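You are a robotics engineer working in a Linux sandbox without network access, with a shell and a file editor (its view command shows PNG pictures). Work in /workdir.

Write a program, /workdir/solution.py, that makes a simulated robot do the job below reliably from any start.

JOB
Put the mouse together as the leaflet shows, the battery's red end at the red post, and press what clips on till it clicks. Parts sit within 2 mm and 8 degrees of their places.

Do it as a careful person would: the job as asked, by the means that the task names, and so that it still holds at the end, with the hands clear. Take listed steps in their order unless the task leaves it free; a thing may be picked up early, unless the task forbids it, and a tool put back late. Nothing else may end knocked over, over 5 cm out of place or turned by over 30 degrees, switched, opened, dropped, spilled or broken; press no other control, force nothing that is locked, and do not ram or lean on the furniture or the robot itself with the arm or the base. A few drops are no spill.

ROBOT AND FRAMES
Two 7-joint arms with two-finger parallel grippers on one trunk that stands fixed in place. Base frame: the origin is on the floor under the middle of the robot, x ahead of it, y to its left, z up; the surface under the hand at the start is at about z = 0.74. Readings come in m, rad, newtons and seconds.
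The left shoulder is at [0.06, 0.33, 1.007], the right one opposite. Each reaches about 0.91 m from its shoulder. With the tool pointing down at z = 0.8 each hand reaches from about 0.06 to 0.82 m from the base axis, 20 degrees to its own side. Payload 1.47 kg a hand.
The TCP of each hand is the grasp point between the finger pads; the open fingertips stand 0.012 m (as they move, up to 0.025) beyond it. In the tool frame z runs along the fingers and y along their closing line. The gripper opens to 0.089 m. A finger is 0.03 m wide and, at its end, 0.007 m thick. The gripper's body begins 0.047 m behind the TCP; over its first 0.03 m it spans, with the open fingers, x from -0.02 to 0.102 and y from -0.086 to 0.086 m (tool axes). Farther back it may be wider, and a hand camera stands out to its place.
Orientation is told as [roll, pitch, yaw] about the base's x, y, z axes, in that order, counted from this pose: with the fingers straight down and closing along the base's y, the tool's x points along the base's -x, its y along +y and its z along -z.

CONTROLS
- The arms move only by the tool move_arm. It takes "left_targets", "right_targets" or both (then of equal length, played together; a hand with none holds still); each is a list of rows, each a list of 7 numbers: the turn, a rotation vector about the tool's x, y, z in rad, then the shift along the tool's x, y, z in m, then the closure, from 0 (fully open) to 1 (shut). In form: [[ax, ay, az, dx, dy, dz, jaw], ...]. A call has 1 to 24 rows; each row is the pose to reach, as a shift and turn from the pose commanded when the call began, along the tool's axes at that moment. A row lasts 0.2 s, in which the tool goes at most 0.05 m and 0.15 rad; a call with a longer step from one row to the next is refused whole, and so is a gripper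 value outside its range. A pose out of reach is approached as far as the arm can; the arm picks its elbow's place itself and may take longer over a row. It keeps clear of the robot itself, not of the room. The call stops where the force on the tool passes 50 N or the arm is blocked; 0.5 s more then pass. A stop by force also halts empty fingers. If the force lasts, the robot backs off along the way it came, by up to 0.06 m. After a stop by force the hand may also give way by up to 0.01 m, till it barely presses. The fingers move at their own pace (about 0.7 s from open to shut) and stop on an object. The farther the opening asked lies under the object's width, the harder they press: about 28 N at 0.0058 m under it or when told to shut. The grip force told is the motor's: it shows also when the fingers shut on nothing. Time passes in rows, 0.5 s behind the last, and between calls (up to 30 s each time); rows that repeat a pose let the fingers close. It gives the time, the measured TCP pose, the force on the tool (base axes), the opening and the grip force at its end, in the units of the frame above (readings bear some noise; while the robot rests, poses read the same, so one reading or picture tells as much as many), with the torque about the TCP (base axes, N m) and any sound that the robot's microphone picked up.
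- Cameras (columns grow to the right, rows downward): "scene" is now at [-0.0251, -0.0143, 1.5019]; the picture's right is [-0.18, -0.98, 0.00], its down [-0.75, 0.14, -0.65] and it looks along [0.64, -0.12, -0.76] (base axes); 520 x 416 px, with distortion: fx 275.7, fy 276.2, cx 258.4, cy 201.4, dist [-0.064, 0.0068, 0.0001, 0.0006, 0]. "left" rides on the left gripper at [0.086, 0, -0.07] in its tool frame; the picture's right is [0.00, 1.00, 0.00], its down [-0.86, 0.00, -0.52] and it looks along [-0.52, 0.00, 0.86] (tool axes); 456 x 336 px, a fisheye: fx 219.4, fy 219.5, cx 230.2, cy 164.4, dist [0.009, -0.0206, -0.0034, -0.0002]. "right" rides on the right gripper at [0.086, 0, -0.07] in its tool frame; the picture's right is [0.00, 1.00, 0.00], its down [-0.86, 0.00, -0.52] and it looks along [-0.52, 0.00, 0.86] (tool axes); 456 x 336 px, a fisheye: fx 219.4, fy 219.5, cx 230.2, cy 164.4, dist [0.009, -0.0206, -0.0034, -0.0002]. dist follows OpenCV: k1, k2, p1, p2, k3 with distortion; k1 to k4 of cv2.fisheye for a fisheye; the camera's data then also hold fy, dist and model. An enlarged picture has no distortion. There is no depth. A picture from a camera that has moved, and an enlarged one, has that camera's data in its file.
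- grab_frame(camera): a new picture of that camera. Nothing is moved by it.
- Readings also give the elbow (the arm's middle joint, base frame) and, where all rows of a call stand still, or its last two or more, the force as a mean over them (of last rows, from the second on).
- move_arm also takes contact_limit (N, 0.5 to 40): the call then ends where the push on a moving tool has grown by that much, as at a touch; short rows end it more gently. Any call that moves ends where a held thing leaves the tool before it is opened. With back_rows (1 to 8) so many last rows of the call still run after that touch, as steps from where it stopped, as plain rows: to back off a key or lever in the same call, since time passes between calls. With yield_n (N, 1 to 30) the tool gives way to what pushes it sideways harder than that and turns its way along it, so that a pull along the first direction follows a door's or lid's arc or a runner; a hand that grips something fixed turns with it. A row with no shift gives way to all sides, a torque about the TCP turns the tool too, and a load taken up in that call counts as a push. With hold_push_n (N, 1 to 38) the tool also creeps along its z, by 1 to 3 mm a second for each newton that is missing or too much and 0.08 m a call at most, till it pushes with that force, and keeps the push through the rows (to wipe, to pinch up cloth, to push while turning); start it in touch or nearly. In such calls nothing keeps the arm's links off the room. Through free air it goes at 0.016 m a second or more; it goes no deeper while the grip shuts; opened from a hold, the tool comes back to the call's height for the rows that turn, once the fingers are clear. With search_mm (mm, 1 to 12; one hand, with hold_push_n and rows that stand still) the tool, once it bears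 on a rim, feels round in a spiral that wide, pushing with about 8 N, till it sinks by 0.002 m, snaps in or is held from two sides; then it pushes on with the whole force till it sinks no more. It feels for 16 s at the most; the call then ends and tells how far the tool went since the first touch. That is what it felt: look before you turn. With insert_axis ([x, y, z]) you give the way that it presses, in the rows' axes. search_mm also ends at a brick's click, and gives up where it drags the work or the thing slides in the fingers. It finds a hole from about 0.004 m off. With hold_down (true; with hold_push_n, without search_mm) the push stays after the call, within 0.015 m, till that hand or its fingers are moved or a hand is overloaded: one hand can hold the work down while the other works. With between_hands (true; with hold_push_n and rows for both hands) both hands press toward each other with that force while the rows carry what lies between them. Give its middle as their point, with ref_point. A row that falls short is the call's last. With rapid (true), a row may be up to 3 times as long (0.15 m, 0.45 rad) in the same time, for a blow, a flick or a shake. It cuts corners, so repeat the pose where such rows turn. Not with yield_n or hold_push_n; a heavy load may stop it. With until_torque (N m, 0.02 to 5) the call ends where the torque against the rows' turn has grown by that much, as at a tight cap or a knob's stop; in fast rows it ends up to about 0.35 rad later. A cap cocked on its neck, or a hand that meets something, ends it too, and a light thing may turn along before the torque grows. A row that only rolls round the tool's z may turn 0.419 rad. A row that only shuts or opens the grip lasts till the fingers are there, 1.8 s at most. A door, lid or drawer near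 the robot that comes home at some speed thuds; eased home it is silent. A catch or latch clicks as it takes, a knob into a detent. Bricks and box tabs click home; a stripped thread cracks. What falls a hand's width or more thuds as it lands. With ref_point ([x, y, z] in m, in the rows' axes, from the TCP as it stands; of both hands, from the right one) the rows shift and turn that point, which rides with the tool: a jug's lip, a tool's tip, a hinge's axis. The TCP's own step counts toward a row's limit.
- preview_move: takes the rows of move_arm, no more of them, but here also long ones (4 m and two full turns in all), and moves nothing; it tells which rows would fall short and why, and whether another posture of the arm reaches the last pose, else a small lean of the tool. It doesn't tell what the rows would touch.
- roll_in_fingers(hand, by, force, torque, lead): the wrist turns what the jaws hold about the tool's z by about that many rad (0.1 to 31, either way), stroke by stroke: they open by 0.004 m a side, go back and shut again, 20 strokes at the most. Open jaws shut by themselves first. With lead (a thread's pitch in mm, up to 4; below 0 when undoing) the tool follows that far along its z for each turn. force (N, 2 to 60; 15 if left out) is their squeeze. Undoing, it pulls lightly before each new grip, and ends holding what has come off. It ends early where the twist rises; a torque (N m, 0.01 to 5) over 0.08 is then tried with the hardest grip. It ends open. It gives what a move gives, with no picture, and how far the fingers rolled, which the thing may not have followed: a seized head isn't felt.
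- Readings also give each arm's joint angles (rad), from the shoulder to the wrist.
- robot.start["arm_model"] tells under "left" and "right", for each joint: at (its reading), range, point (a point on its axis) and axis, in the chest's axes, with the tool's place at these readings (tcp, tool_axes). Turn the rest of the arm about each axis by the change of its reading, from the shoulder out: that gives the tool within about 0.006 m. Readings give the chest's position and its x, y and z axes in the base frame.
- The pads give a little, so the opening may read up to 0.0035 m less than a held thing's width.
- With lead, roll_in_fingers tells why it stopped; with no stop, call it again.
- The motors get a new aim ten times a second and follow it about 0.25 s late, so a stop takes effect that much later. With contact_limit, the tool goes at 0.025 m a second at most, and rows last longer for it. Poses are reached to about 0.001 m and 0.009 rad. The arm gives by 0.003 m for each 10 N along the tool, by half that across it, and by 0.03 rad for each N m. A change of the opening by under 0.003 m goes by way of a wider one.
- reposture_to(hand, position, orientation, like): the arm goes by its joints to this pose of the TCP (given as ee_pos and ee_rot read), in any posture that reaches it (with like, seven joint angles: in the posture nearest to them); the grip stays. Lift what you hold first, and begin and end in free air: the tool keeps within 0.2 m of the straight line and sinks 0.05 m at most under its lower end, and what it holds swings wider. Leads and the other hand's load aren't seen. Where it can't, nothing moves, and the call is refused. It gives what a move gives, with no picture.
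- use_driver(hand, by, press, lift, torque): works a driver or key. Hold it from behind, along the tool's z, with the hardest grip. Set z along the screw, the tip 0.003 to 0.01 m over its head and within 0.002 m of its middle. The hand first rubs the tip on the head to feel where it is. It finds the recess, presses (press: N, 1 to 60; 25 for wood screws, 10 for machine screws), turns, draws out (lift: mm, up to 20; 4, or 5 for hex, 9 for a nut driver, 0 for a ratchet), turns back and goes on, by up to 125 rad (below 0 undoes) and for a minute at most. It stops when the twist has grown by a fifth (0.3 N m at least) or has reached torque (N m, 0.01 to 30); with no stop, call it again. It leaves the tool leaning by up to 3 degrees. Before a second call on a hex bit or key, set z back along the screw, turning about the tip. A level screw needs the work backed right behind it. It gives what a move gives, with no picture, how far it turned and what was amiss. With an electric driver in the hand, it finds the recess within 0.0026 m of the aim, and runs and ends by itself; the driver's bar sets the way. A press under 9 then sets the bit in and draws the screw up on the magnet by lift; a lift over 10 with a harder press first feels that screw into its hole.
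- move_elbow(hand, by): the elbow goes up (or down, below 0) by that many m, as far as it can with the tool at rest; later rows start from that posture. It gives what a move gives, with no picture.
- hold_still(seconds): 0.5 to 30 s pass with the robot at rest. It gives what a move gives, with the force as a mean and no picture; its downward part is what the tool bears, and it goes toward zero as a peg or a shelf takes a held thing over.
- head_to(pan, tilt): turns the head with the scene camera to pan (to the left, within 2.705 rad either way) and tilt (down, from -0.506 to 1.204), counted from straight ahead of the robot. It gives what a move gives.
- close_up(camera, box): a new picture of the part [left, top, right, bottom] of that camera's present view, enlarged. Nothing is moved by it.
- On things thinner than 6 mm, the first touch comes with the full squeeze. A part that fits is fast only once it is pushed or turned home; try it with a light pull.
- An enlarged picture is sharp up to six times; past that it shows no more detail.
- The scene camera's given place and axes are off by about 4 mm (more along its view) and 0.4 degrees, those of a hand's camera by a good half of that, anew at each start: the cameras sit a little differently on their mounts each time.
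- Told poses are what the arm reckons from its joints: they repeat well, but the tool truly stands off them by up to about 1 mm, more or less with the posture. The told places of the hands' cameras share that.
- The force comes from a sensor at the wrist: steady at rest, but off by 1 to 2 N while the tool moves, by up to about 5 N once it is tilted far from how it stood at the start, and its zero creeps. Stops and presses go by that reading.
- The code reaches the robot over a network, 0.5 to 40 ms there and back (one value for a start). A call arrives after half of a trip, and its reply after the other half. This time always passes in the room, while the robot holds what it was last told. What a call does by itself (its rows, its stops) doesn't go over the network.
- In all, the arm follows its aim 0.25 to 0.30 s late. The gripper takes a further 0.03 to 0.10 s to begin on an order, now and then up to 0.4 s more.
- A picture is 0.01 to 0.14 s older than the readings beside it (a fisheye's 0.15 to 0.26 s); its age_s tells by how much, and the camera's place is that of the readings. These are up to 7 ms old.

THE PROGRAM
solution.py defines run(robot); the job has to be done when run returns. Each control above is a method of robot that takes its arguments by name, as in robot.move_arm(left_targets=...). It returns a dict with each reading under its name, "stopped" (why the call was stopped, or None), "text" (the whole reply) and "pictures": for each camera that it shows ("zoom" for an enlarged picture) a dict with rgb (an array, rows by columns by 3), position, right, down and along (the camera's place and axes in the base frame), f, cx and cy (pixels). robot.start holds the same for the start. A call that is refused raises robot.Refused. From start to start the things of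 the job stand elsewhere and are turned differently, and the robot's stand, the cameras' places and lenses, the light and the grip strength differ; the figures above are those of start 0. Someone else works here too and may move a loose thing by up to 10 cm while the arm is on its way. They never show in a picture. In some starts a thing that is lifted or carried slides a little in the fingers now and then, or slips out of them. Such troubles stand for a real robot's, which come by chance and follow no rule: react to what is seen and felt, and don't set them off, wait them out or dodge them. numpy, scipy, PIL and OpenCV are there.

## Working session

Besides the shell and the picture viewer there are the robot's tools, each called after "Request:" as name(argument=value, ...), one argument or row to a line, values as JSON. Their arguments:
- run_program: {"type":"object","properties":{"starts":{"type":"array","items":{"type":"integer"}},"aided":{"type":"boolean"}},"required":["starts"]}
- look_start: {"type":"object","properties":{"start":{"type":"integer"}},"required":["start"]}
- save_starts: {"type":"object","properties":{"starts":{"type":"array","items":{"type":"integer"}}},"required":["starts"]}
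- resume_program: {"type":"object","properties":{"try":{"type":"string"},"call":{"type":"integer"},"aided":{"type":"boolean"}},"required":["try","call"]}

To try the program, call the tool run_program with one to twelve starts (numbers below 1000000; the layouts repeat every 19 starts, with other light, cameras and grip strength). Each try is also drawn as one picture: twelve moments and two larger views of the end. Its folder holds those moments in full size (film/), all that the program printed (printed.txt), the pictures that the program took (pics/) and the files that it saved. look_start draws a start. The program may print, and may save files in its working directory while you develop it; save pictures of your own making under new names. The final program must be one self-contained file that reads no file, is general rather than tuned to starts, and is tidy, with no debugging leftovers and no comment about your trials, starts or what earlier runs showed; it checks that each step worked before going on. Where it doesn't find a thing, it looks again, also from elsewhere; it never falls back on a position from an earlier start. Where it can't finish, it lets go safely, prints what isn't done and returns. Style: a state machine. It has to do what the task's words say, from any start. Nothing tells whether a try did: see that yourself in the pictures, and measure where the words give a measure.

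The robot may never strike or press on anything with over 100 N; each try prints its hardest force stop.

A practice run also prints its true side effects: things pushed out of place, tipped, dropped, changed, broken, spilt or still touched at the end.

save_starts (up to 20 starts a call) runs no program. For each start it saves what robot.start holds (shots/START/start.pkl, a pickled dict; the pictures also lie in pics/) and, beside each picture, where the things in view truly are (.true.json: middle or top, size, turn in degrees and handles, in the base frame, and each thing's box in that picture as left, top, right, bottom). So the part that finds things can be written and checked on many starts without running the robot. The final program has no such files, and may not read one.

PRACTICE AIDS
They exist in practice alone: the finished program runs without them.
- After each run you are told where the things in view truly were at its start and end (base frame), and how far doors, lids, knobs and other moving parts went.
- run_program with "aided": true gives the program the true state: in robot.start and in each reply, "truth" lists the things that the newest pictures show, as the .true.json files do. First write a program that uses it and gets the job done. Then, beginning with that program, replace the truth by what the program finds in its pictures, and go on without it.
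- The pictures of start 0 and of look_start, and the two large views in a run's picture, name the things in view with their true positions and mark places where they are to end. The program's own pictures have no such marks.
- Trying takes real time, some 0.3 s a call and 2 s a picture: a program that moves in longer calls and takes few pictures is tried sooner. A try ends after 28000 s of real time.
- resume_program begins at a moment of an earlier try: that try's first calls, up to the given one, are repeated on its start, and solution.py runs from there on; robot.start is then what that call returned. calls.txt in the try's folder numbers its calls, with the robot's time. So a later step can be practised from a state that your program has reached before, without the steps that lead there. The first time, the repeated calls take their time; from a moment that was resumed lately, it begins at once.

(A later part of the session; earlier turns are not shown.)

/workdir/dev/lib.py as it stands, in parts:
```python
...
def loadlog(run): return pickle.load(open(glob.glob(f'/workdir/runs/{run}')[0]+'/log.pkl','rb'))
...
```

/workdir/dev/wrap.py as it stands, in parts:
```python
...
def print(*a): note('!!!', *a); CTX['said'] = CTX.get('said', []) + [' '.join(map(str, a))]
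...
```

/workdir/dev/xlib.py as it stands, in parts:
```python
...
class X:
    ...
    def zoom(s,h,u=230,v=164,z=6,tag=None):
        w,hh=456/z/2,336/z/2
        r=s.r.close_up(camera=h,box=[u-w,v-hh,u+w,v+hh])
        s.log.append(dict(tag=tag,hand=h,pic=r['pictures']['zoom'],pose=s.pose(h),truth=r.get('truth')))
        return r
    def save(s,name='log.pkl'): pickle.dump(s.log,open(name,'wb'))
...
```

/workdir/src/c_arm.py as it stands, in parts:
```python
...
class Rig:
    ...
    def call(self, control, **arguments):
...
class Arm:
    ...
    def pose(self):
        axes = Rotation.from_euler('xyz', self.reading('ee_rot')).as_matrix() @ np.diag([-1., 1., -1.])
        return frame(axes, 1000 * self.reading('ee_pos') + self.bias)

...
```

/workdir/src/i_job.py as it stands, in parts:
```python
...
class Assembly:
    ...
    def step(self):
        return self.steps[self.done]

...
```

```bash
cd /workdir; sed -n '293,312p' runs/031_start32/calls.txt | cut -c1-260; cat dev/ov.py; cat src/c_arm.py
```

```text
293 613.4 s move_arm
294 616.0 s move_arm
295 617.3 s move_arm
296 619.0 s move_arm
297 620.1 s move_arm
298 621.3 s move_arm
299 625.7 s move_arm
300 626.9 s reposture_to
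301 631.6 s move_arm
302 631.6 s close_up
303 637.3 s move_arm
304 639.9 s move_arm
305 639.9 s close_up
306 644.9 s move_arm
307 645.0 s close_up
308 648.6 s move_arm
309 648.6 s close_up
310 652.3 s move_arm
311 655.7 s move_arm
312 655.8 s close_up
# usage: ov.py RUN cols size [tag substrings or indices]
exec(open('/workdir/dev/lib.py').read())
L=loadlog(sys.argv[1]); cols=int(sys.argv[2]); size=int(sys.argv[3]); ims=[]; args=[a for a in sys.argv[4:] if a!='raw']
for i,l in enumerate(L):
    if 'jpg' not in l or not any((a.isdigit() and int(a)==i) or (not a.isdigit() and (' '+l['tag']).find(' '+a)>=0) for a in args): continue
    v=unpack(l)
    if 'fit' in l: items=[(KIND[l['fit'][0]].mesh,l['fit'][1])]
    else:
        w=restore(l.get('after') or next((m for m in L[i:] if m['tag']!=l['tag']),l)['world']); items=[(t.kind.mesh,t.pose) for t in w.things() if v.within(v.pixels(t.middle),-50)]
    ims.append(label(draw(v,[] if 'raw' in sys.argv else items,size/v.rgb.shape[1]),'%d %s'%(i,l['tag'])))
show(ims,cols)


# ---------------------------------------------------------------- arms

FULL_OPENING = 88.7
MOUNT = frame(rot(EY * -31.14 * DEG) @ rot(EZ * 90 * DEG), (85.67, 0, -70.29))
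FINGERS_DOWN = np.diag([1., -1., -1.])
WRIST_BEHIND, WRIST_OFFSET, STRETCH = 247., 76., 648.
EASY_JOINTS = [-3, -3, -3, -3, -2, 0.3, -2.75], [3, 3, 3, 3, 2, 3, 2.75]
PAD_HALF, PAD_SETBACK, PAD_LENGTH = 15., 2., 36.
FINGER = Mesh([prism(oblong(14.8, 19, y=-19.8, corner=2.7), -2.1, 0, pose=ON_EDGE),
               prism(oblong(16, 20.65, y=-20.35, corner=3.3), -7.1, -2.1, pose=ON_EDGE),
               block(-7.5, 7.5, 7.1, 14.3, -60, -10, UNSEEN)])


class Failure(Exception):
    """A step did not work; the state machine decides what to do about it."""


def tip_of(opening):
    """How far the fingertips stand beyond the TCP."""
    return np.sqrt(55 ** 2 - (opening / 2 - 9) ** 2) - 29.7


def both_sides(boxes):
    """Boxes given as (half length in x, from y, to y, from z, to z) and their mirror images, as pairs of corners."""
    return np.array([[(-x, min(side * y0, side * y1), z0), (x, max(side * y0, side * y1), z1)]
                     for x, y0, y1, z0, z1 in boxes for side in (1, -1)])


def finger_boxes(narrow, wide):
    """The room that the fingers' plates and ribs take while they move between two openings."""
    tip, inner, outer = tip_of(np.clip(18, narrow, wide)), narrow / 2, wide / 2
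    return both_sides([(15, inner, outer + 7.1, tip - 42, tip), (15.7, inner + 2, outer + 7.1, tip - 42, tip - 0.7),
                       (7.5, inner + 7, outer + 13.3, tip - 60, tip - 7.7)])


def finger_corners(opening):
    """The points of the fingers that touch a floor first."""
    plate = oblong(15.7, 20, y=-20, corner=3.3)[:10]
    layers = [(plate, 2.1), (plate, 7.1), (oblong(14.3, 0, y=-1.5)[:2], 0), (oblong(7.5, 0, y=-7.7)[:2], 13.3)]
    return np.array([(x, side * (opening / 2 + y), tip_of(opening) + z) for outline, y in layers for x, z in outline for side in (1, -1)])


def hand_boxes(opening):
    """The room that the links, the body, the camera and the wrist take."""
    tip, half = tip_of(opening), opening / 2
    links = both_sides([(9, half, half + 24, tip - 60, tip - 36), (9, half, half + 38, tip - 70, tip - 47)])
    knuckles = 60 + 0.31 * opening
    return np.concatenate([links, [[(-10, -knuckles, -100), (10, knuckles, -36 - 0.2 * opening)],
                                   [(-25, -52, -100), (25, 52, -47)], [(-38, -52, -150), (38, 52, -100)],
                                   [(-56, -16, -118), (0, 16, -80)], [(70, -16, -100), (108, 16, -62)],
                                   [(0, -16, -130), (90, 16, -85)], [(-40, -40, -290), (40, 40, -150)]]])


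def corners_of(boxes):
    return np.concatenate([np.where(choice, boxes[:, 0], boxes[:, 1]) for choice in itertools.product((0, 1), repeat=3)])


def finger_poses(tool, opening):
    return [tool @ turn(EZ, side) @ shift(0, opening / 2, tip_of(opening)) for side in (0, np.pi)]


def tool_axes(heading, lean=(0, 0, 0)):
    """Fingers down with the camera toward the heading, then leant by a rotation vector."""
    return rot(lean) @ rot(EZ * heading) @ FINGERS_DOWN


class Rig:
    """The robot's controls, its latest readings and how many clips it has heard to close and not to open again."""

    def __init__(self, robot):
        self.robot, self.readings, self.clicks = robot, dict(robot.start), 0
        self.arms = [Arm(self, 'left'), Arm(self, 'right')]

    def call(self, control, **arguments):
        try:
            reply = getattr(self.robot, control)(**arguments)
        except self.robot.Refused as refusal:
            raise Failure(f'{control} was refused: {refusal}')
        self.readings.update(reply)
        heard = str(reply.get('heard'))
        self.clicks += heard.count('snap') + heard.count('click') - heard.count('pop')
        return reply


class Arm:
    """One arm: its kinematics, its moves and its gripper."""

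    def __init__(self, rig, side):
        self.rig, self.side, self.sign = rig, side, 1 if side == 'left' else -1
        start = rig.readings
        model, chest = start['arm_model'][side], np.array(start['chest axes']).T
        chest = frame(chest, 1000 * np.array(start['chest position']))
        self.zero, self.limits = np.array(model['at']), np.array(model['range'])
        self.pivots = apply(chest, 1000 * np.array(model['point']))
        self.axes = unit(np.array(model['axis']) @ chest[:3, :3].T)
        tool = Rotation.from_matrix(np.array(model['tool_axes']).T).as_matrix()
        self.tool = chest @ frame(tool, 1000 * np.array(model['tcp']))
        self.shoulder = apply(chest, (60, 330 * self.sign, 0))
        self.lens = start['pictures'][side]
        self.mount, self.bias = MOUNT, np.zeros(3)
        self.aim, self.jaw = self.pose, self.opening

    def reading(self, name):
        return np.array(self.rig.readings[f'{self.side}_{name}'], float)

    @property
    def pose(self):
        axes = Rotation.from_euler('xyz', self.reading('ee_rot')).as_matrix() @ np.diag([-1., 1., -1.])
        return frame(axes, 1000 * self.reading('ee_pos') + self.bias)

    @property
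    def opening(self):
        return 1000 * float(self.reading('opening'))

    @property
    def force(self):
        return self.reading('ft_force')

    def forward(self, joints):
        """For rows of joint angles: the tool's axes and place, and a point on each joint's axis with its direction."""
        turned, place, pivots, axes = np.tile(np.eye(3), (len(joints), 1, 1)), np.zeros((len(joints), 3)), [], []
        for pivot, axis, angle in zip(self.pivots, self.axes, (joints - self.zero).T):
            pivots.append(turned @ pivot + place)
            axes.append(turned @ axis)
            turned = turned @ Rotation.from_rotvec(np.outer(angle, axis)).as_matrix()
            place = pivots[-1] - turned @ pivot
        return turned @ self.tool[:3, :3], turned @ self.tool[:3, 3] + place, np.stack(pivots, 1), np.stack(axes, 1)

    def attitude(self, pose):
        """The tool's lean, and its spin counted from where the camera faces away from the shoulder."""
        lean = turn_between(-EZ, pose[:3, 2])
        x = rot(-lean) @ pose[:3, 0]
        return lean, wrap(np.arctan2(x[1], x[0]) - self.bearing(pose[:3, 3] - WRIST_BEHIND * pose[:3, 2]))

    def bearing(self, point):
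        return np.arctan2(point[1] - self.shoulder[1], point[0] - self.shoulder[0])

    def posed(self, position, lean, spin):
        wrist = position + WRIST_BEHIND * rot(lean) @ EZ
        return frame(tool_axes(self.bearing(wrist) + spin, lean), position)

    def slack(self, pose):
        """How much farther the arm could stretch at this pose."""
        span = pose[:3, 3] - WRIST_BEHIND * pose[:3, 2] - self.shoulder
        along = span @ pose[:3, 2]
        return STRETCH - np.hypot(along, np.sqrt(max(span @ span - along ** 2, 0)) - WRIST_OFFSET)

    def solve(self, poses):
        """Joint angles of the natural, elbow-up posture at each pose, and whether the arm can take it."""
        poses = np.reshape(poses, (-1, 4, 4))
        joints = np.array([[-self.sign * self.bearing(pose[:3, 3] - WRIST_BEHIND * pose[:3, 2]), 0.4, 0, 1.6, 0, 1.2,
                            self.sign * self.attitude(pose)[1]] for pose in poses]).reshape(-1, 7)
        busy, solved = np.array([self.slack(pose) > 2 for pose in poses], bool), np.zeros(len(poses), bool)
        for _ in range(40):
            if not busy.any():
                break
            turned, place, pivots, axes = self.forward(joints[busy])
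            twist = Rotation.from_matrix(poses[busy, :3, :3] @ turned.transpose(0, 2, 1)).as_rotvec()
            miss = np.c_[poses[busy, :3, 3] - place, 250 * twist]
            columns = np.concatenate([np.cross(axes, place[:, None] - pivots), 250 * axes], 2)
            change = (columns @ np.linalg.solve(columns.transpose(0, 2, 1) @ columns + 60 * np.eye(6), miss[..., None]))[..., 0]
            joints[busy] += change * 0.4 / np.maximum(np.abs(change).max(1, keepdims=True), 0.4)
            solved[busy] = np.linalg.norm(miss, axis=1) < 1
            busy &= ~solved
        low, high = np.maximum(self.limits[:, 0] + 0.2, EASY_JOINTS[0]), np.minimum(self.limits[:, 1] - 0.2, EASY_JOINTS[1])
        return joints, solved & ((joints > low) & (joints < high)).all(1)

    def within_reach(self, pose, slack=10):
        """The pose, drawn toward the shoulder as far as is needed to reach it."""
        while self.slack(pose) < slack:
            pose = moved(pose, 3 * unit((self.shoulder - pose[:3, 3]) * [1, 1, 0]))
        return pose

    def boxes(self, pose, opening):
        """The boxes that hold the hand and the last joint but one, in the tool's frame."""
        toward = WRIST_OFFSET * unit(apply(inverse(pose), self.shoulder + 250 * EZ)[:2])
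        joint = np.array([*toward, -WRIST_BEHIND])
        return np.concatenate([finger_boxes(opening, opening), hand_boxes(opening), [[joint - 48, joint + 48]]])

    def run(self, poses, stride=40., rest=0, **options):
        """Go through the poses in straight rows; the reason if the arm was stopped, else None."""
        rows, previous = [], self.aim
        for pose in poses:
            count = max(np.linalg.norm(pose[:3, 3] - previous[:3, 3]) / stride,
                        angle_of(inverse(previous) @ pose) / (0.13 * min(stride / 20, 1)), 1)
            rows += [blend(previous, pose, share) for share in np.linspace(0, 1, int(np.ceil(count)) + 1)[1:]]
            previous = pose
        rows += [previous] * rest
        closure = float(np.clip(1 - self.jaw / FULL_OPENING, 0, 1))
        for first in range(0, len(rows), 24):
            batch = rows[first:first + 24]
            steps = [inverse(self.aim) @ pose for pose in batch]
            targets = [[*map(float, rotvec(step)), *map(float, step[:3, 3] / 1000), closure] for step in steps]
            reply = self.rig.call('move_arm', **{f'{self.side}_targets': targets}, **options)
            self.aim = frame(rot(rotvec(batch[-1])), batch[-1][:3, 3])
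            short = np.linalg.norm(self.aim[:3, 3] - self.pose[:3, 3]) > 6 + 0.4 * np.linalg.norm(self.force)
            if reply['stopped'] or short:
                self.aim = self.pose
                return reply['stopped'] or 'the arm fell short'
        if rest and not options:
            self.aim = blend(self.aim, self.pose, 0.5)  # what is commanded is not told, so it is gauged from the readings
        return None

    def go(self, *poses, **options):
        reason = self.run(poses, **options)
        if reason:
            raise Failure(f'{self.side} arm: {reason}')

    def way(self, start, goal, spin=None):
        """Poses from start to goal that turn the wrist the way round which its last joint allows."""
        (lean0, spin0), (lean1, spin1) = self.attitude(start), self.attitude(goal)
        spin0 = spin0 if spin is None else spin + wrap(spin0 - spin)
        count = 1 + int(max(np.linalg.norm(goal[:3, 3] - start[:3, 3]) / 36,
                            (abs(spin1 - spin0) + np.linalg.norm(lean1 - lean0)) / 0.11))
        return [self.posed(start[:3, 3] + k * (goal[:3, 3] - start[:3, 3]), lean0 + k * (lean1 - lean0),
                           spin0 + k * (spin1 - spin0)) for k in np.arange(1, count + 1) / count]

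    @property
    def spin(self):
        return self.sign * self.reading('joint angles')[6]

    def set_jaw(self, opening, rest=1):
        self.jaw = min(opening, FULL_OPENING)
        self.go(self.aim, rest=rest)

    def settle(self, pose, axes=np.eye(3), within=0.3):
        """Goes to a pose; the joints move in steps, so the aim is varied until the reading is near along the axes."""
        for k, dither in enumerate(all_round(6)):
            if np.linalg.norm(axes @ (self.pose[:3, 3] - pose[:3, 3])) < within + 0.08 * k:
                return
            self.go(moved(pose, 0.3 * dither * (k > 0)), stride=15, rest=2)
```

```bash
cd /workdir; python - <<'E'
exec(open('/workdir/dev/lib.py').read())
L=loadlog('031_start32')
for i,l in enumerate(L):
    if l.get('call',0)>=285 and l.get('call',0)<=312: print(i,l['tag'],l['call'],l.get('side'),l.get('opening'), [ (t['name'][-8:],t['centre']) for t in l.get('truth') or [] if 'circuit' in t['name'] or 'switch' in t['name']])
E
ls runs/031_start32/ runs/031_start32/film; ls runs/031_start32/pics | sed -n '1,200p' | tr '\n' ' ' | cut -c1-1500
```

```text
68 6 carry 291 left 12.8 [('it board', [0.667, -0.077, 0.768]), ('roswitch', [0.677, -0.078, 0.801]), ('roswitch', [0.51, 0.194, 0.756])]
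69 6 carry 292 left 12.8 [('it board', [0.667, -0.077, 0.768]), ('roswitch', [0.677, -0.078, 0.801]), ('roswitch', [0.51, 0.194, 0.756])]
70 6 check 302 right 89.0 [('it board', [0.348, 0.415, 0.985]), ('roswitch', [0.51, 0.194, 0.756])]
71 6 check 305 right 89.0 [('it board', [0.348, 0.415, 0.985]), ('roswitch', [0.51, 0.194, 0.756])]
72 6 check 307 right 89.0 [('it board', [0.348, 0.415, 0.985]), ('roswitch', [0.51, 0.194, 0.756])]
73 6 check 309 right 89.0 [('it board', [0.348, 0.415, 0.985]), ('roswitch', [0.51, 0.194, 0.756])]
74 7 locate 312 left 88.3 [('it board', [0.35, 0.412, 0.748]), ('roswitch', [0.51, 0.194, 0.756])]
runs/031_start32/:
calls.txt
film
film.png
log.pkl
notes.txt
pics
printed.txt
snaps.pkl
solution.py

runs/031_start32/film:
00_0s.png
01_25s.png
02_82s.png
03_114s.png
04_161s.png
05_206s.png
06_286s.png
07_359s.png
08_506s.png
09_626s.png
10_778s.png
11_844s.png
000_left.json 000_left.png 000_right.json 000_right.png 000_scene.json 000_scene.png 012_zoom.json 012_zoom.png 015_scene.json 015_scene.png 016_zoom.json 016_zoom.png 017_zoom.json 017_zoom.png 018_zoom.json 018_zoom.png 019_zoom.json 019_zoom.png 020_zoom.json 020_zoom.png 021_zoom.json 021_zoom.png 024_zoom.json 024_zoom.png 028_zoom.json 028_zoom.png 032_zoom.json 032_zoom.png 035_zoom.json 035_zoom.png 039_zoom.json 039_zoom.png 042_zoom.json 042_zoom.png 046_zoom.json 046_zoom.png 050_zoom.json 050_zoom.png 055_zoom.json 055_zoom.png 057_zoom.json 057_zoom.png 061_zoom.json 061_zoom.png 064_zoom.json 064_zoom.png 067_zoom.json 067_zoom.png 071_zoom.json 071_zoom.png 075_zoom.json 075_zoom.png 084_zoom.json 084_zoom.png 085_zoom.json 085_zoom.png 094_zoom.json 094_zoom.png 097_zoom.json 097_zoom.png 100_zoom.json 100_zoom.png 103_zoom.json 103_zoom.png 106_zoom.json 106_zoom.png 110_zoom.json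 110_zoom.png 115_zoom.json 115_zoom.png 124_zoom.json 124_zoom.png 125_zoom.json 125_zoom.png 133_zoom.json 133_zoom.png 137_zoom.json 137_zoom.png 139_zoom.json 139_zoom.png 151_zoom.json 151_zoom.png 154_zoom.json 154_zoom.png 156_zoom.json 156_zoom.png 160_zoom.json 160_zoom.png 164_zoom.json 164_zoom.png 177_zoom.json 177_zoom.png 178_zoom.json 178_zoom.png 186_zoom.json 186_zoom.png 189_zoom.json 189_zoom.png 192_zoom.json 192_zoom.png 195_zoom.json 195_zoom.png 202_zoom.json 202_zoom.png 212_zoom.json 212_zoom.png 219_zoom.json 219_zoom.png 223_zoom.json 223_zoom.png 227_zoom.
```

```bash
cd /workdir; python dev/ov.py 031_start32 3 420 68 69 70; python - <<'E'
from PIL import Image
a=Image.open('/workdir/runs/031_start32/film/09_626s.png'); print(a.size)
b=Image.open('/workdir/pics/m.png'); c=Image.new('RGB',(max(b.width,a.width*2),b.height+a.height*2)); c.paste(b,(0,0)); c.paste(a.resize((a.width*2,a.height*2)),(0,b.height)); c.save('/workdir/pics/m2.png')
E
```

```text
(640, 400)
```

View /workdir/pics/m2.png

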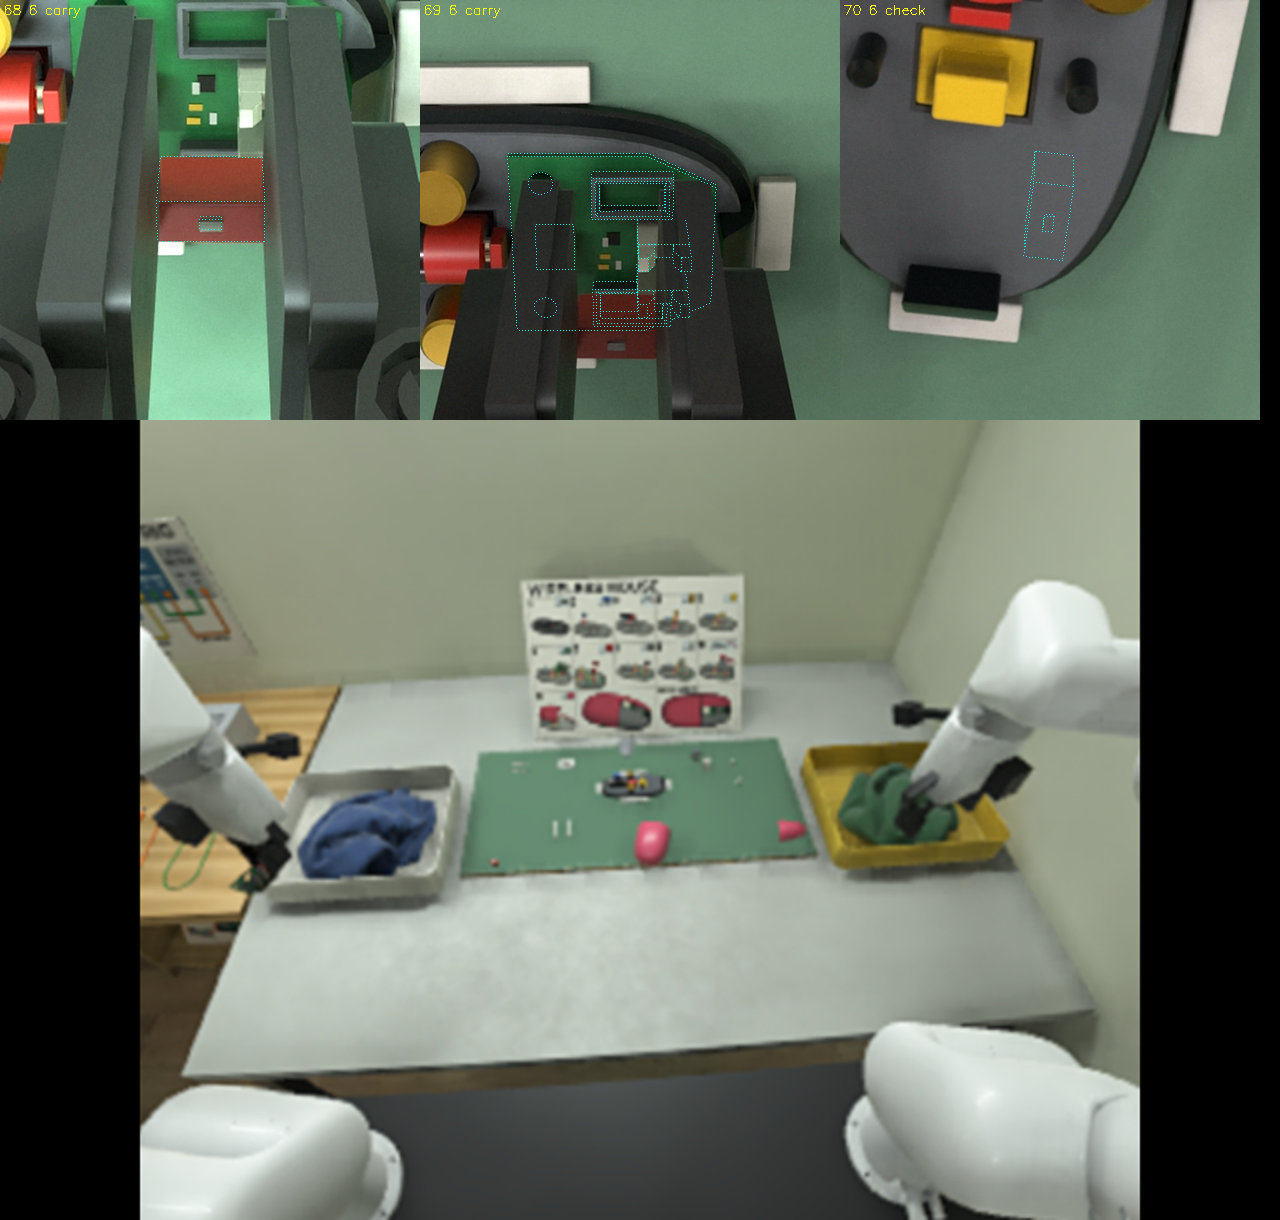

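```bash
cd /workdir; cat > /tmp/x.py <<'E'
def run(robot):
    import numpy as np
    r = dict(robot.start)
    def say(tag, r):
        T = robot.grab_frame(camera='left').get('truth') or []
        print(tag, r['left_ee_pos'], r['left_opening'], r['left_finger_force'], r['left_ft_force'], [(t['name'][-6:], t['centre'], t['tilt']) for t in T if 'circuit' in t['name'] or 'base' in t['name']])
    say('start', r)
    r = robot.hold_still(seconds=1); say('still', r)
    robot.close_up(camera='left', box=[170, 150, 290, 270])
    j = 1 - 16.1 / 88.7
    r = robot.move_arm(left_targets=[[0, 0, 0, 0, 0, -0.003, j]] * 3); say('up3', r)
    r = robot.move_arm(left_targets=[[0, 0, 0, 0, 0, -0.003, j]] * 3); say('up6', r)
    r = robot.move_arm(left_targets=[[0, 0, 0, 0, 0, -0.006, j]] * 3); say('up12', r)
    robot.close_up(camera='left', box=[170, 150, 290, 270])
    r = robot.move_arm(left_targets=[[0, 0, 0, 0, 0, -0.02, j]] * 3); say('up32', r)
    robot.close_up(camera='left', box=[170, 150, 290, 270])
E
cp /tmp/x.py solution.py; sed -n '/=== step 10/,/=== step 11/p' runs/031_start23/notes.txt | cut -c1-170 | tail -22;  sed -n '/=== step 11/,/=== step 12/p' runs/031_start23/notes.txt | cut -c1-170 | head -8; sed -n '/=== step 8/,/=== step 9/p' runs/031_start23/notes.txt | cut -c1-170
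```

```text
[ 914]   plan r>rim[-0.1 -0.4 -0.9] c19.6 w50.5 lean 71/17 gaps [3.0, 1.4] lift 0
[ 925]     sight 10 take pink cover score 3.9 shift [-0.04 -0.87 -0.12] turn [-0.01  0.02 -0.01] open 56.7
[ 929]       free  472 miss [ 0.04  0.02 -0.38] F [ 0.8 -0.5 -1.3] 4.0 floor 0.0
[ 930]       touch 473 miss [-0.36  0.12  1.82] F [ 1.  -0.6  0.2] 2.0 floor -0.2
[ 945]     sight 10 carry pink cover score 2.8 shift [ 0.14 -0.16  0.5 ] turn [-0.22 -2.03  0.71] open 49.5
[ 946]     sight 10 carry project board score 0.0 shift [-0.    0.16 -0.  ] turn [0.   0.   0.04] open 49.5
[ 951]       touch 482 miss [-0.15 -0.09  0.44] F [-0.4  0.5  0.6] 4.0 floor 1.0
[ 962]   located pink cover {2: 3.5} [  59.5  -183.7   -11.66] e[23.6 -7.3 89.6] gap 0.00
[ 964]   plan l>SEAT c9.4 w53.3 lean 45/20 gaps [2.0, 1.0] lift 6
[ 975]     sight 10 take pink cover score 3.9 shift [-0.04 -0.02 -0.12] turn [ 0.   -0.14 -0.27] open 57.6
[ 978]       free  498 miss [ 0.07  0.   -0.27] F [ 0.   0.7 -0.4] 4.0 floor 1.4
[ 987]     sight 10 carry pink cover score 3.3 shift [-0.12  0.08  0.06] turn [-0.04  1.68  0.27] open 53.1
[ 988]     sight 10 carry base score 1.2 shift [0.58 0.36 0.01] turn [ 0.   -0.01 -0.02] open 53.1
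[ 992]       free  507 miss [0.22 0.02 0.17] F [-0.3  0.4  0.4] 4.0 floor 12.7 finger 1.0 base [57.3  7.  14.1] box0
[1002]   inspected {2: 3.1} [ 0.14 -0.5   0.97] [ 0.   -0.13 -0.98]
[1006] !!! press: left arm: the arm fell short
[1026]   located pink cover {2: 3.4} [-0.52 -0.09  5.37] e[-0.1  0.1 -1.1] gap 5.24
[1036]   inspected {2: 3.1} [ 0.02 -0.7   1.  ] [-0.08 -0.07 -0.86]
[1039] !!! press: left arm: the arm fell short
[1058]   located pink cover {2: 3.5} [-0.41 -0.05  5.56] e[-0.1  0.1 -1. ] gap 5.41
[1068]   inspected {2: 3.6} [-0.2  -0.44  1.09] [ 0.08  0.09 -0.86]
[1068] === step 11 grey cover call 545
[1068] === step 11 grey cover call 545
[1071] !!! clip_again: left arm: the arm fell short
[1071] !!! A clip was not heard to close.
[1071] === step 11 grey cover call 547
[1082]   located grey cover {2: 2.8} [121.9   -3.66 -12.55] e[-81.1  -4.  144.3] gap 0.00
[1103]   plan l>mat[-0.1  1.  -0.2] c28.2 w50.5 lean 21/21 gaps [3.0, 3.0] lift 0
[1115]     sight 11 take grey cover score 3.5 shift [ 0.09 -0.05 -0.05] turn [-0.01 -0.02 -0.11] open 56.7
[1117]       free  558 miss [-0.24 -0.1   0.12] F [ 0.3  0.4 -0.4] 4.0 floor 1.3
[ 520] === step 8 scroll wheel call 322
[ 558]   located scroll wheel {2: 0.9, 3: 1.2} [125.02  65.42  12.51] e[0.  0.  0.3] gap 2.51
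[ 562]   plan r>mat[-0. -0. -1.] c9.9 w20.0 lean 20/20 gaps [3.0, 3.0] lift 0
[ 571]     sight 8 take scroll wheel score 1.4 shift [ 0.16 -0.31 -0.02] turn [-0.   -0.   -0.03] open 25.5
[ 574]       free  336 miss [-0.04 -0.27  0.39] F [-0.2  0.1 -0.6] 4.0 floor 5.0
[ 583]     sight 8 carry scroll wheel score 0.3 shift [-0.1   0.   -0.15] turn [ 0.   -2.16 -0.01] open 19.5
[ 586]       free  344 miss [-0.2   0.17  0.51] F [-0.9  0.4  0.8] 4.0 floor 2.0
[ 604]   located scroll wheel {2: 1.8} [   9.77 -134.54   10.  ] e[ 0.  -0.  59.6] gap 0.00
[ 606]   plan l>SEAT c6.2 w6.6 lean 0/30 gaps [3.0, 2.0] lift 1
[ 611]     sight 8 take scroll wheel score -0.0 shift [ 0.02  0.17 -0.03] turn [0.   0.   0.14] open 12.3
[ 611] !!! take: the scroll wheel is not where it was seen
[ 654]   located scroll wheel {2: 1.2, 3: 0.8, 4: 0.6} [   9.67 -134.59   10.  ] e[-0.   0.  59.7] gap 0.00
[ 655]   plan l>SEAT c6.4 w6.6 lean 10/20 gaps [3.0, 1.4] lift 1
[ 663]     sight 8 take scroll wheel score -0.3 shift [ 0.06  0.04 -0.02] turn [-0.  -0.  -0.1] open 12.0
[ 663] !!! take: the scroll wheel is not where it was seen
[ 676]   located scroll wheel {2: 1.4} [   9.57 -134.63   10.  ] e[  -0.    -0.  -120.2] gap 0.00
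[ 677]   plan r>SEAT c6.3 w6.6 lean 0/30 gaps [3.0, 2.0] lift 1
[ 688]     sight 8 take scroll wheel score 0.3 shift [ 0.14  0.16 -0.03] turn [-0.   -0.   -0.03] open 12.9
[ 691]       free  388 miss [-0.18 -0.1   0.28] F [-0.1  0.4  0.2] 4.0 floor 12.5
[ 701]     sight 8 carry scroll wheel score 2.1 shift [0.2  0.02 0.15] turn [-0.07 -0.18  0.07] open 6.3
[ 702]     sight 8 carry circuit board score 2.9 shift [-0.96 -0.31 -0.03] turn [0.   0.   0.06] open 6.3
[ 707]       free  397 miss [-0.34  0.27  0.36] F [-1.   0.5  0.9] 4.0 floor 27.2 finger 2.3 circuit board [41.7 -7.2 25.5] box3
[ 725]   inspected {2: 1.0, 3: 1.3} [-0.32 -0.23 -0.  ] [-1.37  0.    0.05]
[ 725] === step 9 speed button call 408
```

Request:
resume_program(
  try="031_start32",
  call=296,
  aided=true,
)

```text
start 32: the program ran to its end; ended at 625 s after 14 calls; force stops 0; side effects: ms circuit is still touched; picture: runs/032_start32/film.png
truly, at the start (base frame, m): brass weight middle [0.467, 0.223, 0.746], turned -91.0 degrees; yellow lens middle [0.606, -0.127, 0.758], turned 118.0 degrees; mouse circuit board middle [0.572, 0.082, 0.767], turned -90.0 degrees; grey scroll wheel middle [0.732, -0.173, 0.764], turned -90.0 degrees; mouse battery middle [0.811, 0.222, 0.747], turned -29.0 degrees; red microswitch middle [0.51, 0.194, 0.756], turned -124.0 degrees; white speed button middle [0.703, -0.189, 0.763], turned -69.0 degrees; pink button cover middle [0.536, -0.313, 0.761], turned -95.0 degrees; grey button cover middle [0.773, -0.043, 0.757], turned -178.0 degrees; pink palm shell middle [0.524, -0.067, 0.768], turned -15.0 degrees; green project board middle [0.637, -0.048, 0.753], turned -90.0 degrees; black mouse base middle [0.667, -0.048,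 0.761], turned -90.0 degrees; green t-shirt middle [0.57, -0.522, 0.773], its own corners (two of the hem, then the upper outer ends) [[0.689, -0.559, 0.746], [0.577, -0.46, 0.746], [0.557, -0.486, 0.745], [0.613, -0.597, 0.745]], the middle of its top edge [0.505, -0.498, 0.749], 20% lying open; yellow basket middle [0.582, -0.516, 0.77], turned -90.0 degrees; blue t-shirt middle [0.569, 0.414, 0.773], its own corners (two of the hem, then the upper outer ends) [[0.689, 0.377, 0.746], [0.576, 0.476, 0.746], [0.557, 0.45, 0.745], [0.613, 0.339, 0.745]], the middle of its top edge [0.505, 0.438, 0.749], 20% lying open; cream basket middle [0.582, 0.42, 0.77], turned -90.0 degrees
truly, at the end (base frame, m): blue receiver middle [0.681, -0.018, 0.763], turned 90.0 degrees; brass weight middle [0.65, -0.042, 0.763], turned -106.0 degrees; brass weight middle [0.683, -0.042, 0.763], turned -166.0 degrees; yellow lens middle [0.666, -0.064, 0.762], turned -90.0 degrees; mouse circuit board middle [0.662, -0.077, 0.801], turned -90.0 degrees; grey scroll wheel middle [0.732, -0.173, 0.764], turned -90.0 degrees; mouse battery middle [0.667, -0.026, 0.762], turned -90.0 degrees; red microswitch middle [0.675, -0.081, 0.799], turned -90.0 degrees; red microswitch middle [0.51, 0.194, 0.756], turned -124.0 degrees; white speed button middle [0.703, -0.189, 0.763], turned -69.0 degrees; pink button cover middle [0.536, -0.313, 0.761], turned -95.0 degrees; grey button cover middle [0.773, -0.043, 0.757], turned -178.0 degrees; pink palm shell middle [0.524, -0.067, 0.768], turned -15.0 degrees; black mouse base middle [0.667, -0.047, 0.761], turned -90.0 degrees; green project board middle [0.637, -0.048, 0.753], turned -90.0 degrees; mouse leaflet middle [0.911, -0.068, 0.873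], turned -91.0 degrees
start [0.6897, -0.0815, 0.7921] 0.0163 0.9 [0.1, 0.1, -0.9] [(' board', [0.668, -0.077, 0.77], 0), ('e base', [0.667, -0.048, 0.761], 0)]
still [0.6897, -0.0815, 0.7919] 0.0163 1.5 [0.1, 0.0, -0.8] [(' board', [0.668, -0.077, 0.769], 0), ('e base', [0.667, -0.048, 0.761], 0)]
up3 [0.6895, -0.0811, 0.7948] 0.0163 0.6 [-0.1, -0.2, -0.5] [(' board', [0.668, -0.077, 0.772], 0), ('e base', [0.667, -0.048, 0.761], 0)]
up6 [0.6888, -0.0808, 0.7978] 0.0163 1.2 [0.5, 0.0, -0.5] [(' board', [0.667, -0.077, 0.775], 0), ('e base', [0.667, -0.047, 0.761], 0)]
up12 [0.6874, -0.0811, 0.8038] 0.0163 1.6 [0.3, -0.5, -0.6] [(' board', [0.666, -0.076, 0.781], 1), ('e base', [0.667, -0.047, 0.761], 0)]
up32 [0.6838, -0.0815, 0.8233] 0.0163 1.5 [-0.1, -0.6, -0.6] [(' board', [0.662, -0.077, 0.801], 1), ('e base', [0.667, -0.047, 0.761], 0)]
```

```bash
cd /workdir; ls runs/032_start32/pics | grep png | tail -14 | tr '\n' ' '; python - <<'E'
from PIL import Image
import glob
fs=sorted(glob.glob('/workdir/runs/032_start32/pics/*zoom.png'))[-3:]
c=Image.new('RGB',(456*3,456))
for i,f in enumerate(fs): c.paste(Image.open(f),(456*i,0))
c.save('/workdir/pics/m.png')
E
```

```text
340_left.png 342_left.png 343_zoom.png 345_left.png 347_left.png 349_left.png 350_zoom.png 353_left.png 354_zoom.png 
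```

View /workdir/pics/m.png

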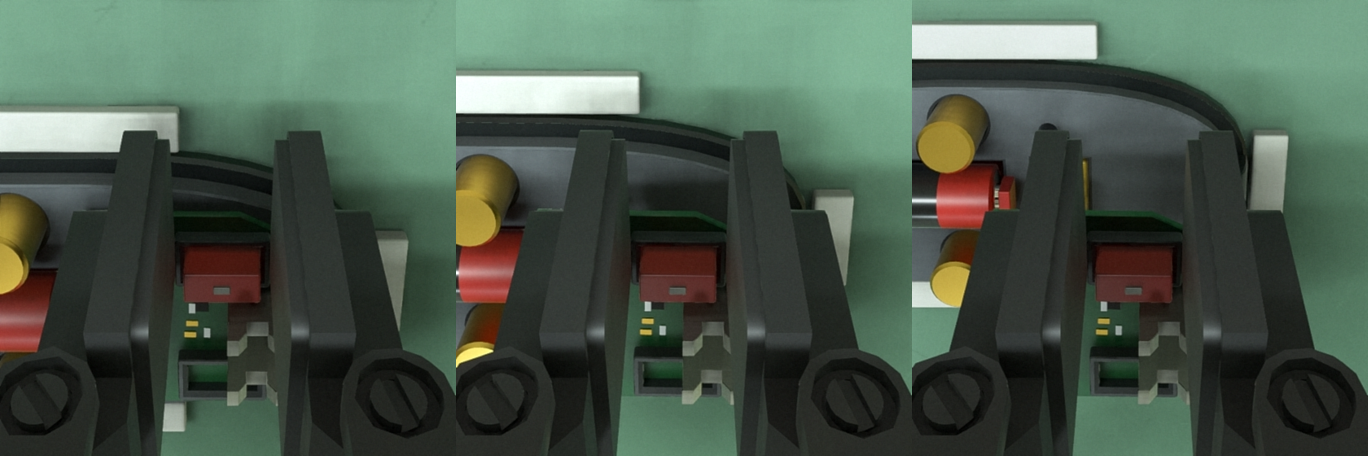

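```bash
cd /workdir; cat > dev/step.sh <<'E'
#!/bin/bash
# usage: step.sh RUN STEP [width]
sed -n "/=== step $2 /,/=== step $(($2+1)) /p" /workdir/runs/$1/notes.txt | sed -e 's/^\[ *[0-9]*\] *//' -e 's/  */ /g' -e 's/\[ /[/g' -e 's/stopped in row/row/; s/; the commanded pose.*//' | grep -v '^call.*stopped' | cut -c1-${3:-140}
E
chmod +x dev/step.sh; dev/step.sh 031_start24 3; dev/step.sh 031_start34 3; dev/step.sh 031_start24 7; dev/step.sh 031_start26 7
```

```text
=== step 3 weight call 155
located weight {2: 5.5} [-87.01 126.01 -2.5 ] e[0. 0. 67.6] gap 0.00
plan r>SEAT c6.1 w12.0 lean 20/20 gaps [3.0, 1.4] lift 0
sight 3 take weight score 5.5 shift [0.18 0.03 0.03] turn [0.02 0. -0.03] open 18.7
free 165 miss [-0.03 0.22 -0.07] F [0.3 0.7 0.4] 4.0 floor 6.9
!!! carry: right arm: row 21 (right hand): the held thing left the tool
located weight {2: 5.3} [-18.89 49.16 6. ] e[-90. 0. 75.4] gap 0.00
plan r>mat[0. 1. -0.] c12.3 w17.0 lean 0/0 gaps [3.0, 3.0] lift 0
sight 3 take weight score 4.8 shift [0.05 0.33 0.06] turn [-0. -0.01 -0.37] open 22.9
free 182 miss [-0.04 0.37 -0.37] F [-0. 0.6 0.5] 4.0 floor 1.4
sight 3 carry weight score 4.3 shift [0.33 0.03 0.77] turn [-0.55 -0.11 0.51] open 17.2
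touch 190 miss [-0.44 -0.14 1.57] F [0.5 0.4 0.8] 4.0 floor 2.9
located weight {2: 4.7} [-70.54 -135.43 6. ] e[-90. 0. -149.6] gap 0.00
plan l>SEAT c7.9 w12.0 lean 70/20 gaps [3.0, 2.0] lift 0
sight 3 take weight score 5.3 shift [-0.16 -0.78 -0.06] turn [-0.01 -0. 0.3 ] open 18.0
free 204 miss [0.01 0.27 0.46] F [0.1 -0.7 0.2] 4.0 floor 1.5
sight 3 carry weight score 4.6 shift [-0.2 -0.06 0.08] turn [0.1 -0.81 -0.04] open 11.7
sight 3 carry base score 2.3 shift [-0.3 -1.52 -0.38] turn [-0.01 0.01 0.01] open 11.7
free 217 miss [-0.03 -0.04 0. ] F [0.1 -0.2 0.3] 4.0 floor 5.5 finger 1.3 base [5. -26.6 8.6] box1
inspected {2: 3.9} [0.33 1.53 -0.17] [0.66 0.98 -0. ]
touch 233 miss [-0.4 0.33 4. ] F [0.3 0.4 0.9] 6.0 floor 20.6
inspected {2: 4.5} [0.3 1.95 0.27] [0.67 0.91 -0. ]
touch 245 miss [-0.6 0.53 4.2 ] F [0.5 0.3 0.4] 6.0 floor 20.8
inspected {2: 4.4} [0.16 2.36 0.28] [0.55 0.99 -0. ]
touch 257 miss [0.35 0.28 4.1 ] F [0.5 0.6 1.1] 6.0 floor 20.7
inspected {2: 4.2} [0.16 2.5 -0.02] [0.57 1.16 -0. ]
!!! check: the weight does not sit in its seat
located weight {2: 3.4} [-4.89 -16.32 12.27] e[-0. -0. -8.3] gap 3.77
plan r>SEAT c5.5 w12.0 lean 0/0 gaps [1.4, 2.0] lift 0
sight 3 take weight score 3.4 shift [0.15 0.21 0.06] turn [-0.03 0. -0.07] open 14.3
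free 277 miss [-0.23 -0.05 0.13] F [0.8 0.3 0.5] 4.0 floor 11.0 finger 1.1 battery [-18.1 -8.2 11.7] box3
sight 3 carry weight score 4.9 shift [0.09 0.06 -0.38] turn [-0.05 -0.04 -0. ] open 12.1
sight 3 carry base score 4.4 shift [0.53 2.16 0.23] turn [-0.03 0. -0. ] open 12.1
free 285 miss [-0.35 -0.06 1.05] F [0.6 0.7 2.2] 4.0 floor 10.7 finger 1.8 base [-17.9 -24. 8.9] box1
inspected {2: 3.7} [-0.2 -0.2 -0.14] [0.03 0.85 -0. ]
=== step 4 lens call 293
=== step 3 weight call 146
located weight {2: 4.4} [-245.07 -184.57 -5. ] e[-90. -0. 179.9] gap 0.00
plan r>mat[0. -0. -1.] c12.8 w12.0 lean 60/30 gaps [3.0, 3.0] lift 0
sight 3 take weight score 0.1 shift [0.62 0.22 -0.03] turn [-0. -0. -0.31] open 18.0
free 159 miss [-0.18 0.51 0.49] F [-0.3 1. 0. ] 4.0 floor 1.1
free 160 miss [0.22 0.51 -0.01] F [0. 0.9 1. ] 2.0 floor -1.9
sight 3 carry weight score -1.7 shift [-0.6 0.11 -1.4 ] turn [-0.01 3.84 -0.02] open 11.6
touch 168 miss [0.04 -0.04 2.04] F [-0.5 1.3 1.3] 4.0 floor -1.7 finger 2.0 palm shell [-44. -94.9 37.3] box14
located weight {2: 4.4} [63.92 -137.03 6. ] e[-0. 0. 96.7] gap -2.50
plan r>SEAT c4.5 w12.0 lean 0/0 gaps [3.0, 2.0] lift 0
sight 3 take weight score 4.2 shift [-0.15 -0.26 0.06] turn [-0.03 -0.01 -0.09] open 18.4
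free 181 miss [0.36 -0.01 0.09] F [-0.4 0.6 0.4] 4.0 floor 4.6
sight 3 carry weight score 5.2 shift [-0.03 0.02 -0.69] turn [-0.12 -0.13 -0.01] open 11.6
sight 3 carry base score 3.4 shift [0.31 0.45 -0.25] turn [0.01 -0. 0.14] open 11.6
touch 189 miss [0.05 0.39 3.17] F [-0.2 0. 0.4] 4.0 floor 12.7
touch 190 miss [0.15 -0.11 2.87] F [-0.2 -0.1 0.5] 5.0 floor 12.4
inspected {2: 2.2} [-0.12 -0.05 -1.46] [1.33 1.48 -0. ]
free 202 miss [0.2 0.51 1.6 ] F [0. 0.2 2.2] 6.0 floor 18.3 finger 1.9 base [13.4 -14.4 17.8] box2
inspected {2: 4.5} [0.03 -0.97 -2.5 ] [0.01 0.63 -0. ]
free 214 miss [-0.1 0.31 1.3 ] F [0.1 -0. 2.6] 6.0 floor 18.0 finger 2.0 base [13.4 -14.4 17.8] box2
inspected {2: 4.7} [0.04 -1.17 -2.28] [0.21 0.3 -0. ]
free 226 miss [0.2 0.46 1.4 ] F [-0.1 0.4 2.4] 6.0 floor 18.1 finger 1.9 base [13.4 -14.4 17.8] box2
inspected {2: 4.4} [-0.2 -1.32 -2.64] [0.32 0.12 -0. ]
!!! check: the weight does not sit in its seat
located weight {2: 4.5} [-3.84 -17.92 8.5 ] e[0. 0. 1.9] gap 0.00
plan l>SEAT c5.9 w12.0 lean 0/0 gaps [2.0, 2.0] lift 0
sight 3 take weight score 1.9 shift [-0.64 -1.01 0.04] turn [0. -0.02 0.05] open 15.6
free 248 miss [-0.3 0.51 0.68] F [0.9 0.6 0.1] 4.0 floor 11.1 finger 2.5 base [-19.4 -24.1 8.7] box1
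sight 3 carry weight score 3.5 shift [-0.05 -0.05 -0.41] turn [0.26 1.72 -0. ] open 11.6
sight 3 carry base score 4.9 shift [-0.54 -0.15 0.27] turn [-0.04 0. -0.09] open 11.6
touch 258 miss [0.17 0.17 2.58] F [0.3 0.4 0.4] 4.0 floor 15.6
free 259 miss [0.27 0.57 2.58] F [-0.3 0.8 4.5] 5.0 floor 15.4
NOT inspected {2: -1.2, 3: -1.6, 4: -1.8} [0.46 0.57 1.78] [-0. -0.39 0. ]
touch 277 miss [0.3 0.07 5.88] F [-0.2 0.1 1.4] 6.0 floor 22.8
NOT inspected {2: -3.0, 3: -2.9, 4: -3.2} [0.46 0.57 1.78] [-0. -0.39 0. ]
!!! check: the weight does not sit in its seat
located weight {2: 5.8} [-4.85 -19.82 13.76] e[-50.6 -0.2 172.9] gap 4.17
plan l>SEAT c6.1 w12.0 lean 11/40 gaps [3.0, 1.4] lift 0
sight 3 take weight score 6.1 shift [0.13 0.06 0.03] turn [0. -0. -0.02] open 18.4
free 302 miss [-0.31 -0.09 -0.02] F [0.4 0.8 1. ] 4.0 floor 8.7
sight 3 carry weight score 4.8 shift [0.25 0.1 -0.1 ] turn [-0.34 -0.33 0.28] open 12.0
sight 3 carry base score 4.0 shift [0.16 -0.23 0.19] turn [0. 0.01 -0.05] open 12.0
free 311 miss [0.23 -0.25 0.74] F [0.6 1.2 1.2] 4.0 floor 12.2 finger 1.7 battery [2.4 -3.3 17.2] box1
inspected {2: 4.4} [0.35 -0.14 -0.15] [-0.32 -0.45 0. ]
=== step 4 lens call 319
=== step 7 microswitch call 386
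located microswitch {2: 5.7} [41.49 -167.8 0. ] e[-0. 0. -157.7] gap 0.00
plan r>SEAT c6.1 w12.7 lean 0/0 gaps [3.0, 1.4] lift 0
sight 7 take microswitch score 6.8 shift [0.28 0.34 0.03] turn [0.04 0.02 -0.12] open 18.5
free 396 miss [-0.23 -0.04 0.23] F [0.7 0.5 0.9] 4.0 floor 4.4
!!! take: the fingers shut to 6.8 mm on the microswitch, not to 12.7 mm
NOT located microswitch {2: -2.5} [41.77 -167.46 0.03] e[0. -0. 22.2] gap 0.03
!!! locate: the microswitch is not where it was thought to be
located microswitch {2: 7.0} [113.02 -138.34 0. ] e[0. -0. -158.] gap 0.00
plan r>SEAT c6.8 w12.7 lean 10/10 gaps [3.0, 1.4] lift 0
sight 7 take microswitch score 6.9 shift [0.17 0.1 0.08] turn [0.02 0.01 0.09] open 18.7
free 435 miss [0.01 0.09 0.22] F [0.5 0.6 0.6] 4.0 floor 4.9
sight 7 carry microswitch score 6.3 shift [0.04 0.06 -0.01] turn [-0.06 -0.06 0.15] open 12.8
sight 7 carry circuit board score 9.5 shift [0.42 0.33 -0.02] turn [0. 0.01 0.62] open 12.8
call 443 heard 'snap'
free 443 miss [-0.14 0.27 0.9 ] F [0.4 0. 3.2] 4.0 floor 15.8 finger 1.6 circuit board [41. -12.1 13.8] box0
inspected {2: 4.7} [-0. -0. 0.15] [-1.58 -0.59 0.08]
=== step 8 scroll wheel call 451
=== step 7 microswitch call 276
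located microswitch {2: 4.7, 3: 4.8} [-268.57 -187.53 -8.15] e[-90. 0. 16.9] gap 0.00
plan l>mat[-0. 1. -0.] c16.4 w12.7 lean 0/0 gaps [3.0, 3.0] lift 0
sight 7 take microswitch score 4.1 shift [0.01 0.16 0.03] turn [0. -0. -0.02] open 18.4
free 289 miss [-0.48 0.2 0.31] F [0.1 -1.1 0.3] 4.0 floor 0.7
touch 290 miss [-0.48 -0. 1.91] F [-0.6 -0.6 0.2] 2.0 floor -0.2
sight 7 carry microswitch score 3.3 shift [0.23 -0.03 -0.31] turn [0.23 -0.5 -0.33] open 13.0
free 298 miss [0.01 0.66 1.48] F [-0.1 -1.6 2.2] 4.0 floor -0.1
located microswitch {2: 5.5, 3: 5.9} [81.51 -137.87 2.85] e[-90. 0. 29.7] gap 0.00
plan r>mat[-0. 1. -0.] c15.7 w9.0 lean 0/0 gaps [3.0, 3.0] lift 0
sight 7 take microswitch score 3.1 shift [-0.03 -0.23 -0.03] turn [0.01 -0. 0.4 ] open 14.8
free 317 miss [-0.08 0.01 -0.13] F [0.2 -0.3 2. ] 4.0 floor 0.2
touch 318 miss [-0.08 0.01 2.37] F [0.3 0.1 1.7] 2.0 floor 0.2
!!! take: the fingers shut to 1.4 mm on the microswitch, not to 9.0 mm
NOT located microswitch {2: -4.8} [81.51 -138.09 2.82] e[-90. -0. 30.1] gap -0.03
!!! locate: the microswitch is not where it was thought to be
located microswitch {2: 3.7, 3: 4.6} [158.74 -121.12 2.85] e[-90. -0. 31.7] gap 0.00
plan r>rim[-0. 0. -1.] c17.6 w12.7 lean 40/50 gaps [3.0, 2.0] lift 2
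sight 7 take microswitch score 5.5 shift [0.17 0.09 0.09] turn [-0.04 -0.03 0.12] open 19.1
free 355 miss [-0.37 0.31 0.73] F [-1. 1.7 3.2] 4.0 floor 1.3
touch 356 miss [-0.07 -0.09 3.23] F [-0.2 0.5 2. ] 2.0 floor 1.3
sight 7 carry microswitch score 4.0 shift [0.01 0.2 0.23] turn [0.23 6.98 -0.08] open 13.0
sight 7 carry project board score -0.0 shift [-0. -0.26 -0. ] turn [0. 0. -0.] open 13.0
free 365 miss [-0.18 0.15 0.15] F [0.6 0.2 1.1] 4.0 floor 2.9
located microswitch {2: 5.5, 3: 5.3} [-130.5 -173.25 0. ] e[0. 0. -180.] gap 0.00
plan r>SEAT c6.2 w12.7 lean 0/0 gaps [3.0, 1.4] lift 0
sight 7 take microswitch score 6.9 shift [0.15 0.05 -0.02] turn [-0.01 -0.01 -0.08] open 18.7
free 385 miss [-0.25 0.12 0.33] F [0.5 0.3 0.9] 4.0 floor 4.5
sight 7 carry microswitch score 6.7 shift [-0.09 0.02 -0.38] turn [0.17 0.11 -0.28] open 13.0
sight 7 carry circuit board score -6.6 shift [-0.32 0.2 0.1 ] turn [0. 0. -0.08] open 13.0
touch 393 miss [-0.76 1.67 14.24] F [1. -0.3 3. ] 4.0 floor 28.5
touch 394 miss [-0.71 1.24 14.34] F [0.9 0.1 2.2] 5.0 floor 28.6
touch 395 miss [-0.67 0.7 14.24] F [1. 0.2 2.4] 6.0 floor 28.5
touch 396 miss [0.35 0.05 8.74] F [0.4 0.1 0.8] 7.0 floor 22.9 finger 0.3 circuit board [42.1 -7.2 25.6] box2
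call 397 heard 'snap'
free 397 miss [0.54 -0.86 0.24] F [1.4 -0.8 2.7] 7.0 floor 14.5 finger 0.5 circuit board [42.8 -7.2 15.5] box2
inspected {2: 5.4} [-0.56 0.82 0.18] [-0.73 0.21 0.02]
=== step 8 scroll wheel call 405
```

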